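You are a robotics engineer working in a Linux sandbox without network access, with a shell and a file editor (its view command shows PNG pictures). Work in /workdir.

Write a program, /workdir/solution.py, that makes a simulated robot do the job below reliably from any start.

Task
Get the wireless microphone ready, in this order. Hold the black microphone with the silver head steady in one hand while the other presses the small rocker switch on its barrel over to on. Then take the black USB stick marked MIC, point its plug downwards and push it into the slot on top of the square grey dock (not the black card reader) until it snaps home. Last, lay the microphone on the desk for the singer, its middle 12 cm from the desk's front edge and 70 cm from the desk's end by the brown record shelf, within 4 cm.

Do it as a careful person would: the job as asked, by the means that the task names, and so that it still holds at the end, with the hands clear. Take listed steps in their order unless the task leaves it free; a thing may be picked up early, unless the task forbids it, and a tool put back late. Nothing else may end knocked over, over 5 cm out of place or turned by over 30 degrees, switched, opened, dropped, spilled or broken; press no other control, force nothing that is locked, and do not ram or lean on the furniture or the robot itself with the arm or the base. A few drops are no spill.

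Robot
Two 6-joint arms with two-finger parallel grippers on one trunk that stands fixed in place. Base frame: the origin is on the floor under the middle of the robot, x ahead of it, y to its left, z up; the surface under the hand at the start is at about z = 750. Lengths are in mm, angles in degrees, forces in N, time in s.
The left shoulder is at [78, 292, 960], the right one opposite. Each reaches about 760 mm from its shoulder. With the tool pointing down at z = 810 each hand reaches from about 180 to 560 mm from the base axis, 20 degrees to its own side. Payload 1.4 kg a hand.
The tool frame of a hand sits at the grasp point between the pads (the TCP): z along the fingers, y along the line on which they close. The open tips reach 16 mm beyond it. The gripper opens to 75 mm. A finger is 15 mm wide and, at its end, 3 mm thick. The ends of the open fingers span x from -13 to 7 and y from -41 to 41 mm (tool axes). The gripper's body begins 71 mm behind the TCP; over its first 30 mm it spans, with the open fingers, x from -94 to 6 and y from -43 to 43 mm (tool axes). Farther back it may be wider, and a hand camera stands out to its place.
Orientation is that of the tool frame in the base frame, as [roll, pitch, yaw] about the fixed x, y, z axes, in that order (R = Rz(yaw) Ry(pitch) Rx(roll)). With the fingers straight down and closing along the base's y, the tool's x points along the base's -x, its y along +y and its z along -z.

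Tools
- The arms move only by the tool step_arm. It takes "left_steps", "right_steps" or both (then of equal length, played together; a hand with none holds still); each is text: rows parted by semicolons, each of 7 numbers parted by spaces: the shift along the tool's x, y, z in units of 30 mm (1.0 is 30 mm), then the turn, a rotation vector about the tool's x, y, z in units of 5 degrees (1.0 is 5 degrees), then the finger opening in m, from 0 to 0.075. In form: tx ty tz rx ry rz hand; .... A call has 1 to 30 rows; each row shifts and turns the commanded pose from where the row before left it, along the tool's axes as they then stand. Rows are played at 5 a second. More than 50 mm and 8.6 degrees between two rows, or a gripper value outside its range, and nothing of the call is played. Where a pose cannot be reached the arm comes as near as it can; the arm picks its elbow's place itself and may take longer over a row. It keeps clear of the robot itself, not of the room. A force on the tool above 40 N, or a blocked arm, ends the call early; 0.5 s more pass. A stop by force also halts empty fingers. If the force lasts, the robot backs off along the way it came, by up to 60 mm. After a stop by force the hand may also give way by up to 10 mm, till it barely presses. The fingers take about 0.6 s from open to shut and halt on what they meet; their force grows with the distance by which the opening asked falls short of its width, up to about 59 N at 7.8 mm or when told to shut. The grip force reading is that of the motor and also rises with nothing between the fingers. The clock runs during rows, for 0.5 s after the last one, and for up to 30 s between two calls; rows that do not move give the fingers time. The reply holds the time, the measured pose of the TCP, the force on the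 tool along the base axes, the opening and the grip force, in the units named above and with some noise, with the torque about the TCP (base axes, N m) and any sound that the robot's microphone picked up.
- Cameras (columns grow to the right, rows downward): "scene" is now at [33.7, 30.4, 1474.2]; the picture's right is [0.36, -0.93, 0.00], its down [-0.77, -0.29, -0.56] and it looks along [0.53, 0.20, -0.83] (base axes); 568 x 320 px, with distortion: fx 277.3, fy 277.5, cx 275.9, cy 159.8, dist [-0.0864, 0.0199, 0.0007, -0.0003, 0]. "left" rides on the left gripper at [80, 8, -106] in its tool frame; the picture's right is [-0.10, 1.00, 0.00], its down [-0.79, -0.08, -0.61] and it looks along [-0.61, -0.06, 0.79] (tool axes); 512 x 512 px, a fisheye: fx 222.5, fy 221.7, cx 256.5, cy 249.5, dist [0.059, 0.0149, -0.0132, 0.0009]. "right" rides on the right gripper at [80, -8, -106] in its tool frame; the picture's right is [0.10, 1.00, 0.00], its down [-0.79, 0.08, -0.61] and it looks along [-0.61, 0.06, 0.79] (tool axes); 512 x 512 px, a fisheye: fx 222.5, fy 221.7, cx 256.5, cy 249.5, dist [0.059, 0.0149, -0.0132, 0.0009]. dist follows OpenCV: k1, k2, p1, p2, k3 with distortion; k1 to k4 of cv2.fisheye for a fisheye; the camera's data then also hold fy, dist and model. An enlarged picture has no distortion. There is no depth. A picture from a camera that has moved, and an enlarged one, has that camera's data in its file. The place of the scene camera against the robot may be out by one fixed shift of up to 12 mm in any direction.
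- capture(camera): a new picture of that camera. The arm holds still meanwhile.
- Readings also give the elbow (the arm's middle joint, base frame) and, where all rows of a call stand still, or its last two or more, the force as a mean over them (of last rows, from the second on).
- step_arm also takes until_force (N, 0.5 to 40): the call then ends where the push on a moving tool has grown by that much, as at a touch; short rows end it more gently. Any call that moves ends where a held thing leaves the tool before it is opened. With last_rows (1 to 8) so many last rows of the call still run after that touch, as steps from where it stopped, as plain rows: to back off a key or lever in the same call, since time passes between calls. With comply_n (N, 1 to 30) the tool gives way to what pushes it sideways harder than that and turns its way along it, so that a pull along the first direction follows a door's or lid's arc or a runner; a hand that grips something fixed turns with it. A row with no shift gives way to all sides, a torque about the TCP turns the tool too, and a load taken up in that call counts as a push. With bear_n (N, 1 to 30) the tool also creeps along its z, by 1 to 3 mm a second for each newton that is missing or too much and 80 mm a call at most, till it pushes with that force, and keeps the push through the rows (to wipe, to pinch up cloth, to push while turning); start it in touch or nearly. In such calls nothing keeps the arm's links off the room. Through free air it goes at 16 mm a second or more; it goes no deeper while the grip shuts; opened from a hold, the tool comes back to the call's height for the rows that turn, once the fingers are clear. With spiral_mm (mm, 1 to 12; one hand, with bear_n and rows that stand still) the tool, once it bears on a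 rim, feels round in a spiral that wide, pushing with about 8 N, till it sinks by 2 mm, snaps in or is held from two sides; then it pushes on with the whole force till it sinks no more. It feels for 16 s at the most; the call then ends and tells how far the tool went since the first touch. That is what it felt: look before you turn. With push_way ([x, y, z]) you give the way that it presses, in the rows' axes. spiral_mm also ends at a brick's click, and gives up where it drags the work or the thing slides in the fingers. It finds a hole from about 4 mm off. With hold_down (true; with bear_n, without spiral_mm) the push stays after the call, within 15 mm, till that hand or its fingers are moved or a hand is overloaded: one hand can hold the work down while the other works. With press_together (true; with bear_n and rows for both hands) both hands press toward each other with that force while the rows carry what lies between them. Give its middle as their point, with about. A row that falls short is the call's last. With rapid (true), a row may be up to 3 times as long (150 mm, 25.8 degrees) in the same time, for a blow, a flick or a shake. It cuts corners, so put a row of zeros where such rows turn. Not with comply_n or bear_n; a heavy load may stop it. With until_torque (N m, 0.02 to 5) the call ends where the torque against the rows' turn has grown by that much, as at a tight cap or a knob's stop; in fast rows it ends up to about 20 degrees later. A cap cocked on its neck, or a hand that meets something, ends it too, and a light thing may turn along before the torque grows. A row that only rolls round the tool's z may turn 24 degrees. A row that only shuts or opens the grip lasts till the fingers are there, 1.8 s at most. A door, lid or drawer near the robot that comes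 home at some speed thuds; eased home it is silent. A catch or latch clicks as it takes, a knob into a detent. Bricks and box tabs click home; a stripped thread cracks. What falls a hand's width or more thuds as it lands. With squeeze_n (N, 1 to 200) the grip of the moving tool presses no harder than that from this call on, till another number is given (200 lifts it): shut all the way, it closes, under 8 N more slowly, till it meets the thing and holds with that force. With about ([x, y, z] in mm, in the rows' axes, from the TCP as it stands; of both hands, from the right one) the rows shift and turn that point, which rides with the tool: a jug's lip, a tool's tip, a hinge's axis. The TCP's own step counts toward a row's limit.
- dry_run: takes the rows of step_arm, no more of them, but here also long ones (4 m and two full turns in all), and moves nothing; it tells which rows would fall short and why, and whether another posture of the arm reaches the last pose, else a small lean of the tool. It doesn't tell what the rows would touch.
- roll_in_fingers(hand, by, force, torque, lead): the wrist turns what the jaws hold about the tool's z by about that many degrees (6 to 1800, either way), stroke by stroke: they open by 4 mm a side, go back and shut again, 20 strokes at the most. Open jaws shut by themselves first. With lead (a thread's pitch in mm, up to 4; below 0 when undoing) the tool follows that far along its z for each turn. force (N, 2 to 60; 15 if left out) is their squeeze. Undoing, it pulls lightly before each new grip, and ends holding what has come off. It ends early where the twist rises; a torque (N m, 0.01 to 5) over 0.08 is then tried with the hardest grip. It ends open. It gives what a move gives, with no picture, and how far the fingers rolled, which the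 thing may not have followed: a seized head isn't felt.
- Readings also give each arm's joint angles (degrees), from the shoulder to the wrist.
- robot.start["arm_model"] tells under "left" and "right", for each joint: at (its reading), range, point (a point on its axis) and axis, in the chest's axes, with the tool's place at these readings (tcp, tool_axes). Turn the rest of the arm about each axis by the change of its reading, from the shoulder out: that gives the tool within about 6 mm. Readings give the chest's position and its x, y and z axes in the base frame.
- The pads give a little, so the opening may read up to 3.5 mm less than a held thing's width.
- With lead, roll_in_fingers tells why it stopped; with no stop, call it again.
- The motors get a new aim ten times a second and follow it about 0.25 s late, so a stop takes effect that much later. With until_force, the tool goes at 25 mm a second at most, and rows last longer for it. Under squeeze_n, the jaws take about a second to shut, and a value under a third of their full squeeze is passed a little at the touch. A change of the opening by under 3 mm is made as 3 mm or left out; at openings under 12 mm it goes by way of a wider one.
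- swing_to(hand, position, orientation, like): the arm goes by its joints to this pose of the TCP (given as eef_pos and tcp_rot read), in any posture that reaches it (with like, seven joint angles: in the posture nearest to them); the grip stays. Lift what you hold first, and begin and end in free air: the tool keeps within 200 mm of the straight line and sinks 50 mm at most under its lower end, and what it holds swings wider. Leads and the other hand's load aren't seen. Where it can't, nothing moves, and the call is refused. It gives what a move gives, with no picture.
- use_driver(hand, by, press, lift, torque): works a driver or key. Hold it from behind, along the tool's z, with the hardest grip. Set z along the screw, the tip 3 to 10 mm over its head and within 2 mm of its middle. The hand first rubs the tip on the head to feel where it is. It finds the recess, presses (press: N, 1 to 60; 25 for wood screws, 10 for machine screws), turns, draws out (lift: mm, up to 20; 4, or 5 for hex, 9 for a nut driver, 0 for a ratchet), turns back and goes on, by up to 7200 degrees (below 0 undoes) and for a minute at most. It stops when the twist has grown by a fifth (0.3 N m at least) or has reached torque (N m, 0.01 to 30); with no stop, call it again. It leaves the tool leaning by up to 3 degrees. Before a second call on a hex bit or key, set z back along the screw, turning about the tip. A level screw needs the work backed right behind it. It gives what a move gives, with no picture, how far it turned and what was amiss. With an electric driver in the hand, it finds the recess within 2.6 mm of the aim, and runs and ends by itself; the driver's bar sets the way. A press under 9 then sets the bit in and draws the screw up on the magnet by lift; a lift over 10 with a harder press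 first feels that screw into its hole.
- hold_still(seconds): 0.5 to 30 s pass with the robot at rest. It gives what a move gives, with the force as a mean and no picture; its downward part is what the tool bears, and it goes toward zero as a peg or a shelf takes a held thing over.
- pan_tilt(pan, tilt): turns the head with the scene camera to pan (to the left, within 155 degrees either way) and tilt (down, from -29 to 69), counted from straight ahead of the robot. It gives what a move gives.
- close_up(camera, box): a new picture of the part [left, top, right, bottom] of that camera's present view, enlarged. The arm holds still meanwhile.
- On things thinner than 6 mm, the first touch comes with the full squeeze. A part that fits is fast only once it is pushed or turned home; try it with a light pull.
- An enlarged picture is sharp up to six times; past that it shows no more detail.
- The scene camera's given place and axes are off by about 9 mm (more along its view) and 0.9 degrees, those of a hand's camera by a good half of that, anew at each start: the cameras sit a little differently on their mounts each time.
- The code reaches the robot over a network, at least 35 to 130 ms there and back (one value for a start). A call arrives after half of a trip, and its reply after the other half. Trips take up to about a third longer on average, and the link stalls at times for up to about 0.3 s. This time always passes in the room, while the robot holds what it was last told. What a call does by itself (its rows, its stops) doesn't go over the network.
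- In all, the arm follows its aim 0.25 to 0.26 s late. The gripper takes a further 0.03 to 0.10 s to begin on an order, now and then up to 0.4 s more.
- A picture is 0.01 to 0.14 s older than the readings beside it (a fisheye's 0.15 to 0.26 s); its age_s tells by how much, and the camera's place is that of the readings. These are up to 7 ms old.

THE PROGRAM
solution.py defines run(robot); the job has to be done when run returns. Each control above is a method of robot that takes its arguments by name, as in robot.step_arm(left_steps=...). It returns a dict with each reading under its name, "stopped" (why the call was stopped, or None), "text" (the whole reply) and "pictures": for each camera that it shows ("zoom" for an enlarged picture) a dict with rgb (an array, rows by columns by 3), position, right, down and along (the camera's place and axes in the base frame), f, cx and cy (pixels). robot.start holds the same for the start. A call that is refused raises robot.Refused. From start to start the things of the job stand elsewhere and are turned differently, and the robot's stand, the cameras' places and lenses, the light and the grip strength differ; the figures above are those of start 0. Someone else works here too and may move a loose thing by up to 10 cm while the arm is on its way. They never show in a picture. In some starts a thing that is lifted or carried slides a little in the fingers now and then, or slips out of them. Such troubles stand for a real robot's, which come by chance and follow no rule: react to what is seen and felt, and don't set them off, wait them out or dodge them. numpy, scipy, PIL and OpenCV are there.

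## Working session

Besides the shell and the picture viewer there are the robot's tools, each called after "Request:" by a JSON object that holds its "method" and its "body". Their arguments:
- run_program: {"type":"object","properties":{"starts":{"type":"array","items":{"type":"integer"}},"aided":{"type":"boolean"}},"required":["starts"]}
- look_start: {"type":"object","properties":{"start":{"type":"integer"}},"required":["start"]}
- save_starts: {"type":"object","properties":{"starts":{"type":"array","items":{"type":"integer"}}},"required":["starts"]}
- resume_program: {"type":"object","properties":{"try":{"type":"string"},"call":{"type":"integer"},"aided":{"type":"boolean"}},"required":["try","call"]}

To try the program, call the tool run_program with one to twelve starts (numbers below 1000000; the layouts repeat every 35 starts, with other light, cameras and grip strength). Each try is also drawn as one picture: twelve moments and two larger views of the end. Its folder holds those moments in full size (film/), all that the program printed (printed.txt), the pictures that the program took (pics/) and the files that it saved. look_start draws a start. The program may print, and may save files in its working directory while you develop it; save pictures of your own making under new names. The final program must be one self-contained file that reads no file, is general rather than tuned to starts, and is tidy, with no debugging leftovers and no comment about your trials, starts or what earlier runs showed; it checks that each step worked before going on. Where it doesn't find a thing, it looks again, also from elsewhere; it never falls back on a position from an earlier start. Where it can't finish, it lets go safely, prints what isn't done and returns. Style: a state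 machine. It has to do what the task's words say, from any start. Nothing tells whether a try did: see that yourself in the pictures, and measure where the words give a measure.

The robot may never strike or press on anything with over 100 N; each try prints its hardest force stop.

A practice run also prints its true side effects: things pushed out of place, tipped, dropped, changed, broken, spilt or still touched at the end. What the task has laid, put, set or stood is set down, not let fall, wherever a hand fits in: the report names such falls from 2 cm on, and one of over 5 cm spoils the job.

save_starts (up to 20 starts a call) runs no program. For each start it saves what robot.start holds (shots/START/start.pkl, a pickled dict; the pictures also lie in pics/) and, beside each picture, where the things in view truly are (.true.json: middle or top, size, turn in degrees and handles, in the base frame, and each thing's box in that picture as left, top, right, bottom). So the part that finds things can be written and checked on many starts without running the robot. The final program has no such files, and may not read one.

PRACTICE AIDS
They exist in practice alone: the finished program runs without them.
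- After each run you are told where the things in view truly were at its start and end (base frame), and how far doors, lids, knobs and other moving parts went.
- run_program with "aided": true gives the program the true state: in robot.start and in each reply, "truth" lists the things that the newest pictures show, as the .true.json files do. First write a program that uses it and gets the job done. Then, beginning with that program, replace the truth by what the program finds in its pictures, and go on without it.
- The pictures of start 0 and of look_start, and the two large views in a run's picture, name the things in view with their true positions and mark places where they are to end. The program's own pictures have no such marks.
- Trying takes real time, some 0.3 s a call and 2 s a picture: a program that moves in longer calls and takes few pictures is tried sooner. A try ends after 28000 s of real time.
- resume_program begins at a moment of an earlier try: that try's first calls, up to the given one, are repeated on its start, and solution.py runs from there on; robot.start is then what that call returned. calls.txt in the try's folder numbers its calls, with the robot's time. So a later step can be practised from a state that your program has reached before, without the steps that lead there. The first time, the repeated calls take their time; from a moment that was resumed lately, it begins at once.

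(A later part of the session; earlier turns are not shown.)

```bash
cd /workdir && wc -l src/* && cat dev/build.sh
```

```text
  166 src/p1_geometry.py
  233 src/p2_vision.py
  210 src/p3_things.py
  321 src/p4_arm.py
  220 src/p5_plans.py
  431 src/p6_job.py
 1581 total
#!/bin/bash
# build.sh [experiment.py] -> solution.py with debug hooks;  build.sh final -> tidy program; build.sh resume RUN N [experiment.py]
cd /workdir
if [ "$1" = final ]; then cat src/p*.py | grep -vE '^\s*(say|tr|peek)\(' > solution.py
elif [ "$1" = resume ]; then R=$(ls -d /workdir/runs/$2*|head -1); (cat src/p*.py ${4:+dev/$4}; echo "RESUME='$R/snap$3.pkl'"; cat dev/debug.py) > solution.py; basename $R; grep "== snap $3 " $R/log.txt
else cat src/p*.py ${1:+dev/$1} dev/debug.py > solution.py; fi
python3 -m py_compile solution.py
```

```bash
cd /workdir && cat src/p1*.py src/p2*.py
```

```text
from contextlib import suppress

import cv2
import numpy as np
from scipy.spatial.distance import cdist
from scipy.spatial.transform import Rotation

DESK = 750.0
AHEAD, LEFT, UP = np.eye(3)


# ---------------------------------------------------------------- geometry

def unit(v):
    return v / np.linalg.norm(v, axis=-1, keepdims=True)


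def heading(degrees):
    return np.array([np.cos(np.radians(degrees)), np.sin(np.radians(degrees)), 0.0])


def bearing(v):
    return np.degrees(np.arctan2(v[1], v[0]))


def turn(vector):
    return Rotation.from_rotvec(vector, degrees=True).as_matrix()


class Pose:
    """A rigid transform: place p (mm) and axes R (columns)."""

    def __init__(self, p=(0, 0, 0), R=np.eye(3)):
        self.p, self.R = np.array(p, float), np.array(R, float)

    def __matmul__(self, other):
        if isinstance(other, Pose):
            return Pose(self.p + self.R @ other.p, self.R @ other.R)
        return np.asarray(other, float) @ self.R.T + self.p

    def inv(self):
        return Pose(-self.R.T @ self.p, self.R.T)

    def moved(self, shift, by=None):
        """Shifted, and turned about its own origin (base axes; mm, degrees)."""
        return Pose(self.p + shift, self.R if by is None else turn(by) @ self.R)

    def way_to(self, other):
        """The shift and turn that lead to the other pose."""
        return other.p - self.p, Rotation.from_matrix(other.R @ self.R.T).as_rotvec(degrees=True)

    def gap_to(self, other):
        return tuple(np.linalg.norm(part) for part in self.way_to(other))

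    def line_to(self, other, mm=30.0, degrees=6.0):
        """Even steps that end at the other pose."""
        shift, by = self.way_to(other)
        count = int(max(np.linalg.norm(shift) / mm, np.linalg.norm(by) / degrees)) + 1
        return [self.moved(shift * k / count, by * k / count) for k in range(1, count + 1)]


def flat(place, yaw):
    return Pose(place, turn(yaw * UP))


def leaning(way, side, lean, point, place):
    """A tool that points along way, leant toward side (its camera's side), with one of its points at a place."""
    c, s = np.cos(np.radians(lean)), np.sin(np.radians(lean))
    x, z = side * c + way * s, way * c - side * s
    R = np.column_stack([x, np.cross(z, x), z])
    return Pose(place - R @ point, R)


# ---------------------------------------------------------------- the arms' build

SHOULDERS = {"left": np.array([60.0, 300.0, 960.0]), "right": np.array([60.0, -300.0, 960.0])}
JOINT_LOW, JOINT_HIGH = np.array([-148, -88, 12, -88, -88, -118]), np.array([173, 118, 175, 88, 88, 118])
UPPER_ARM, FOREARM, FOREARM_BEND, WRIST_LINK = 264.0, np.hypot(245, 60), np.arctan2(60, 245), 74.1
STIFFNESS = np.array([80, 80, 80, 10, 10, 10]) * 1000 * np.radians(1) ** 2  # N mm for each square degree
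FRICTION = np.array([0.12, 0.75, 0.25, 0.2, 0.2, 0.3])  # degrees that a joint trails before it moves
WRIST = np.array([-44.0, 0.0, -166.3])
LENS = np.array([80.0, 0.0, -106.0])
TIP, FINGER_END, HEEL = np.array([[5.8, 0.0, 16.0], [1.3, 0.0, 16.0], [-5.5, 0.0, 16.0]])


def joints_for(side, tool):
    """Joint angles for a tool pose, or None out of reach."""
    x, z, wrist = tool.R[:, 0], tool.R[:, 2], tool @ WRIST - SHOULDERS[side]
    out = heading(bearing(wrist))
    across = np.array([-out[1], out[0], 0.0])
    pitch = np.arctan2(z[2], z @ out)
    far, high = wrist @ out - 20 - WRIST_LINK * np.cos(pitch), wrist[2] - WRIST_LINK * np.sin(pitch)
    span = np.hypot(far, high)
    if not 60 < span < UPPER_ARM + FOREARM:
        return None
    upper = np.arctan2(high, far) + np.arccos((UPPER_ARM ** 2 + span ** 2 - FOREARM ** 2) / (2 * UPPER_ARM * span))
    elbow = np.arccos((span ** 2 - UPPER_ARM ** 2 - FOREARM ** 2) / (2 * UPPER_ARM * FOREARM)) + FOREARM_BEND
    bend = (upper - elbow - pitch + np.pi) % (2 * np.pi) - np.pi
    roll = np.arctan2(x @ across, tool.R[:, 1] @ across)
    return np.degrees([np.arctan2(out[1], out[0]), np.pi / 2 - upper, elbow, bend, np.arcsin(z @ across), roll])


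def tool_at(side, joints):
    """The tool pose for joint angles."""
    swing, lift, elbow, bend, yaw, roll = joints
    pose = flat(SHOULDERS[side], swing) @ Pose(20 * AHEAD, turn(lift * LEFT))
    pose = pose @ Pose(UPPER_ARM * UP, turn(elbow * LEFT)) @ Pose((-60, 0, 245), turn(bend * LEFT))
    return pose @ Pose(WRIST_LINK * UP, turn(-yaw * AHEAD) @ turn(roll * UP)) @ Pose(-WRIST)


def levers(side, joints, point):
    """How far a point of the tool goes for a degree of each joint."""
    place = tool_at(side, joints) @ point
    return np.array([(tool_at(side, joints + nudge) @ point - place) / 0.01 for nudge in 0.01 * np.eye(6)])


def slack(side, *tools):
    """How many degrees the nearest joint stays from its end in these poses, with 3 mm of spare reach as one degree."""
    least = 90.0
    for tool in tools:
        joints = joints_for(side, tool)
        if joints is None:
            return -90.0
        spare = (UPPER_ARM + FOREARM) * (1 - np.cos((np.radians(joints[2]) - FOREARM_BEND) / 2))
        least = min(least, (joints - JOINT_LOW).min(), (JOINT_HIGH - joints).min(), spare / 3)
    return least


class Balls:
    """A body as a set of spheres, for clearances."""

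    def __init__(self, centres=np.zeros((0, 3)), radii=np.zeros(0)):
        self.centres, self.radii = centres, radii

    @staticmethod
    def along(*chains):
        """From chains (first ball, last ball, count), each ball as x, y, z, radius."""
        rows = np.vstack([np.linspace(first, last, count) for first, last, count in chains])
        return Balls(rows[:, :3], rows[:, 3])

    def at(self, pose):
        return Balls(pose @ self.centres, self.radii)

    def __add__(self, other):
        return Balls(np.vstack([self.centres, other.centres]), np.append(self.radii, other.radii))

    def gap(self, other):
        return (cdist(self.centres, other.centres) - self.radii[:, None] - other.radii).min(initial=999.0)

    def height(self):
        return (self.centres[:, 2] - self.radii).min() - DESK


CHEST = Balls.along(*[((x, -350, 845, 50), (x, 350, 845, 50), 24) for x in (70, 130)],
                    *[((60, y, 900, 75), (60, y, 980, 75), 3) for y in (-300, 300)])  # the plate and the arms' feet on it


def hand_body(opening):
    """The gripper with its camera and wrist, without the last 25 mm of the fingers."""
    chains = [((-44, 0, -105, 42), (-44, 0, -150, 34), 3), ((-44, 0, -180, 52), (-44, 0, -200, 52), 2),
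              ((-10, 0, -115, 7), (70, 0, -115, 7), 8), ((88, -8, -116, 18), (88, 8, -116, 18), 2)]
    for sign in (-1, 1):
        near, far = sign * (opening / 2 + 4), sign * (opening / 2 + 13)
        chains += [((-4, near, -10, 5), (-7, far, -66, 14), 6), ((-26, near, -10, 5), (-68, far, -64, 13), 7),
                   ((-7, far, -70, 14), (-82, far, -70, 14), 6), ((-7, sign * 31, -80, 14), (-82, sign * 31, -80, 14), 6)]
    return Balls.along(*chains)


# ---------------------------------------------------------------- fitting shapes to pictures

# How a part stands out from its surround, as (layer of the view, sense).
DARK, LIGHT, EITHER, BLACK, BY_BLACK = (0, 1), (0, -1), (0, 0), (1, 1), (1, 0)


class View:
    """A picture with its camera, whose given place is corrected by a pose."""

    def __init__(self, picture, correction=Pose()):
        self.rgb = picture["rgb"]
        self.eye = correction @ picture["position"]
        self.axes = np.array([picture["right"], picture["down"], picture["along"]], float) @ correction.R.T
        self.focal = np.array([picture["f"], picture.get("fy", picture["f"])])
        self.centre = np.array([picture["cx"], picture["cy"]])
        self.model, self.dist = picture.get("model"), picture.get("dist")
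        self.grey = self.rgb.astype(np.float32).mean(axis=2)
        self.level = cv2.GaussianBlur(np.sqrt(self.grey + 4), (0, 0), 0.8)
        self.layers = self.level, self.unshadowed()

    def unshadowed(self):
        """A layer in which only black things are dark: shadows keep the desk's warm hue."""
        hue = cv2.GaussianBlur(np.log((self.rgb[..., 0] + np.float32(3)) / (self.rgb[..., 2] + np.float32(3))), (0, 0), 1.5)
        dim, lit = np.percentile(self.level, [30, 85])
        desk = np.median(hue[self.level >= lit])
        warm = 2 + 3 * (hue - desk) / np.clip(desk - np.percentile(hue[self.level <= dim], 15), 0.12, 0.3)
        warm = cv2.erode(warm, cv2.getStructuringElement(cv2.MORPH_ELLIPSE, (5, 5)))
        return 1.5 * cv2.GaussianBlur(np.clip(np.maximum(warm, 3 * self.level / lit - 1.9), 0, 1), (0, 0), 0.6)

    def boost(self, point):
        """Makes the faint steps on a dark thing at that place count."""
        self.layers = [8 * np.log(cv2.GaussianBlur(self.grey, (0, 0), 0.1 * self.pixels_per_mm(point)) + 4)]

    def project(self, points):
        q = (np.asarray(points, float) - self.eye) @ self.axes.T
        r = np.maximum(np.hypot(q[..., 0], q[..., 1]), 1e-9)
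        if self.model == "fisheye":
            t = np.arctan2(r, q[..., 2])
            bent = t * np.polyval([*self.dist[::-1], 1], t * t)
        else:
            bent = r / np.maximum(q[..., 2], 1e-3)
            if self.model:
                bent = bent * np.polyval([self.dist[1], self.dist[0], 1], bent * bent)
        return q[..., :2] * (bent / r)[..., None] * self.focal + self.centre

    def ray(self, uv):
        """The line of sight through a pixel of an enlarged picture."""
        return unit(np.append((uv - self.centre) / self.focal, 1.0) @ self.axes)

    def at_height(self, point, height):
        """Where the line of sight through a point meets that height."""
        return self.eye + (point - self.eye) * (height - self.eye[2]) / (point[2] - self.eye[2])

    def sample(self, image, uv):
        uv = np.asarray(uv, np.float32)
        flat = uv.reshape(-1, uv.shape[-2], 2)
        out = cv2.remap(image, flat[..., 0], flat[..., 1], cv2.INTER_LINEAR, borderMode=cv2.BORDER_REPLICATE)
        return out.reshape(uv.shape[:-1] + image.shape[2:])

    def shows(self, uv, margin=2):
        size = np.array(self.grey.shape[::-1])
        return np.all((uv >= margin) & (uv <= size - 1 - margin), axis=-1)

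    def pixels_per_mm(self, point):
        return self.focal[0] / max((point - self.eye) @ self.axes[2], 30.0)


def rounded_box(low, high, radius=0.0):
    """Points whose hull is a box with rounded edges."""
    low, high = np.array(low, float), np.array(high, float)
    a, b = np.meshgrid(np.radians(np.linspace(0, 90, 5)), np.radians(np.linspace(0, 90, 5)))
    octant = np.stack([np.cos(a) * np.cos(b), np.sin(a) * np.cos(b), np.sin(b)], -1).reshape(-1, 3)
    signs = np.array([[x, y, z] for x in (-1, 1) for y in (-1, 1) for z in (-1, 1)])
    reach = (high - low) / 2 - radius + radius * octant
    return np.unique(((low + high) / 2 + signs[:, None] * reach).reshape(-1, 3), axis=0)


def inside(uv, polygon, margin=0.0):
    """Which pixels lie in a convex polygon that has been widened by the margin."""
    side = unit(np.roll(polygon, -1, 0) - polygon)
    gap = uv[:, None] - polygon
    return np.all(gap[..., 0] * side[:, 1] - gap[..., 1] * side[:, 0] < margin, axis=1)


def hull(view, points):
    uv = view.project(points)
    order = cv2.convexHull(uv.astype(np.float32), returnPoints=False)[:, 0]
    return order, uv[order]


def trace(points, uv, spacing):
    """Even samples along a closed line, with their outward normals in the picture."""
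    points, uv = np.vstack([points, points[:1]]), np.vstack([uv, uv[:1]])
    step = np.diff(uv, axis=0)
    length = np.hypot(*step.T) + 1e-9
    run = np.concatenate([[0], np.cumsum(length)])
    at = np.arange(spacing / 2, run[-1], spacing)
    k = np.searchsorted(run, at) - 1
    part = ((at - run[k]) / length[k])[:, None]
    sense = np.sign(np.sum(uv[:-1, 0] * uv[1:, 1] - uv[1:, 0] * uv[:-1, 1]))
    normal = sense * step[k, ::-1] * [1, -1] / length[k, None]
    return points[k] * (1 - part) + points[k + 1] * part, normal


class Shape:
    """Convex solids and printed marks, each with its tone. A solid hides the outlines of those after it and of those with
    its own tone; one without a tone hides all."""

    def __init__(self, solids, marks=()):
        self.solids, self.marks = solids, marks

    def edges(self, view, pose, spacing, covers=()):
        hulls = [hull(view, pose @ points) for points, _ in self.solids]
        found = []
        for i, ((points, tone), (order, uv)) in enumerate(zip(self.solids, hulls)):
            if tone is None:
                continue
            X, normal = trace(points[order], uv, spacing)
            at = view.project(pose @ X)
            free = np.ones(len(X), bool)
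            for j, (_, other) in enumerate(hulls):
                if j < i or j > i and self.solids[j][1] in (None, tone):
                    free &= ~inside(at, other, 1.0)
            found.append((X[free], normal[free], np.tile(tone, (free.sum(), 1))))
        for line, outward, tone in self.marks:
            X, normal = trace(line, view.project(pose @ line), spacing)
            free = np.sum(unit(pose.inv() @ view.eye - X) * outward(X), axis=1) > 0.15
            found.append((X[free], normal[free], np.tile(tone, (free.sum(), 1))))
        X, normal, tone = (np.concatenate(column) for column in zip(*found))
        at = view.project(pose @ X)
        free = np.ones(len(X), bool)
        for cover in covers:
            free &= ~inside(at, hull(view, cover)[1], 4.0)
        return X[free], normal[free], tone[free]


def rises(view, uv, normal, tone, steps, span):
    """How much the picture changes in the expected sense over a span of steps along the samples' normals."""
    across, layer, sense = uv[:, None] + steps[:, None] * normal[:, None], tone[:, :1], tone[:, 1:]
    profile = np.choose(layer, [view.sample(image, across) for image in view.layers])
    change = profile[:, span:] - profile[:, :-span]
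    return np.where(sense, change * sense, np.abs(change))


def nearest_edges(view, uv, normal, tone, reach):
    """For each sample: how far along its normal the best edge lies, and how strong that is."""
    s = np.arange(-reach - 1.5, reach + 1.6, 0.5)
    slope = rises(view, uv, normal, tone, s, 4) / 2
    s, left, mid, right = s[3:-3], slope[:, :-2], slope[:, 1:-1], slope[:, 2:]
    merit = np.sqrt(np.maximum(mid, 0)) * np.exp(-0.5 * (s / reach) ** 2) * ((mid >= left) & (mid > right))
    rows, k = np.arange(len(uv)), merit.argmax(axis=1)
    left, mid, right = left[rows, k], mid[rows, k], right[rows, k]
    fine = 0.25 * (left - right) / np.minimum(left - 2 * mid + right, -1e-6)
    return s[k] + np.clip(fine, -0.5, 0.5), np.where(merit[rows, k] > 0, mid, 0)


def refine(view, shape, pose, guess, spread, covers=(), reaches=(2, 1.4, 1, 0.7, 0.5)):
    """Fits the shape's edges to the picture. spread: how far the guess may be off along and about its axes."""
    prior = np.kron(np.eye(2), guess.R.T) / np.array(spread, float)[:, None]
    for reach in np.maximum(2, np.array(reaches) * view.pixels_per_mm(pose.p)):
        X, normal, tone = shape.edges(view, pose, 4.0, covers)
        uv = view.project(pose @ X)
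        X, uv, normal, tone = (column[view.shows(uv)] for column in (X, uv, normal, tone))
        if len(X) < 12:
            return pose, 0.0
        gap, strength = nearest_edges(view, uv, normal, tone, reach)
        slope = np.column_stack([
            np.sum((view.project(pose.moved(d[:3], d[3:]) @ X) - uv) * normal, axis=1) / 0.01
            for d in 0.01 * np.eye(6)])
        trust = np.clip(strength / 0.4, 0, 1)
        off, step = np.concatenate(guess.way_to(pose)), np.zeros(6)
        for width in (reach, reach / 2, reach / 3, reach / 4):
            weight = trust / (1 + ((gap - slope @ step) / width) ** 2) ** 2 / max(4.0, reach ** 2)
            system = slope.T @ (slope * weight[:, None]) + prior.T @ prior
            step = np.linalg.solve(system, slope.T @ (gap * weight) - prior.T @ prior @ off)
        pose = pose.moved(step[:3], step[3:])
    change = rises(view, view.project(pose @ X), normal, tone, np.array([-reach, reach]), 1)
    return pose, float(np.mean(np.tanh(change / 0.6)))


def search(view, shape, guesses, radius, covers=(), keep=3, grain=1.2):
    """Slides each guess over the picture by up to radius (mm); gives the poses whose edges agree best."""
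    density = view.pixels_per_mm(np.mean([guess.p for guess in guesses], axis=0))
    scale = min(1.0, 1 / (grain * density))
    r = int(radius * density * scale) + 1
    fields = []
    for image in view.layers:
        small = cv2.GaussianBlur(cv2.resize(image, None, fx=scale, fy=scale, interpolation=cv2.INTER_AREA), (0, 0), 1)
        slopes = np.gradient(small)
        fields.append([np.pad(slope / (np.hypot(*slopes) + 0.25), 2 * r) for slope in slopes])
    found = []
    for guess in guesses:
        X, normal, tone = shape.edges(view, guess, 2.5 / scale, covers)
        corners = np.rint((view.project(guess @ X) + 0.5) * scale - 0.5).astype(int) + r
        total = np.zeros((2 * r + 1, 2 * r + 1), np.float32)
        for (u, v), (nu, nv), (layer, sense) in zip(corners, normal.astype(np.float32), tone.tolist()):
            down, right = fields[layer]
            if 0 <= u < right.shape[1] - 2 * r and 0 <= v < right.shape[0] - 2 * r:
                window = np.s_[v:v + 2 * r + 1, u:u + 2 * r + 1]
                agree = nu * right[window] + nv * down[window]
                total += agree * sense if sense else np.abs(agree)
        v, u = np.unravel_index(total.argmax(), total.shape)
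        sight = view.ray(view.project(guess.p) + (np.array([u, v]) - r) / scale)
        place = view.eye + sight * np.linalg.norm(guess.p - view.eye)
        found.append((total.max() / max(len(X), 1), Pose(place, guess.R)))
    return [pose for _, pose in sorted(found, key=lambda item: -item[0])[:keep]]


def locate(view, shape, guess, spread, radius, covers=(), tries=14):
    """The pose near the guess that fits the picture best, and the share of its edges that were found. Each band of
    distances from the camera gets its own try."""
    dice = np.random.default_rng(0)
    best, score = guess, -1.0
    for share in (1.0, 0.4, 0.15):
        centre, reach = best, radius * share
        for band in np.linspace(-reach, reach, tries * max(2, int(reach / 6))).reshape(-1, tries):
            turns = dice.uniform(-1.7, 1.7, (tries, 3)) * spread[3:] * share @ guess.R.T
            guesses = [centre.moved(depth * unit(centre.p - view.eye), by) for depth, by in zip(band, turns)]
            start, = search(view, shape, guesses, reach + 2, covers, keep=1, grain=max(0.7, reach / 40))
            pose, fit = refine(view, shape, start, guess, spread, covers)
            if fit > score:
                best, score = pose, fit
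    return best, score


def recognise(view, shape, guesses, spread, radius):
    """The same from many guesses at a thing on the desk, whose height is known."""
    starts = search(view, shape, guesses, radius)
    fits = [locate(view, shape, Pose(view.at_height(start.p, guesses[0].p[2]), start.R), spread, radius / 3, tries=6)
            for start in starts]
    return max(fits, key=lambda fit: fit[1])
```

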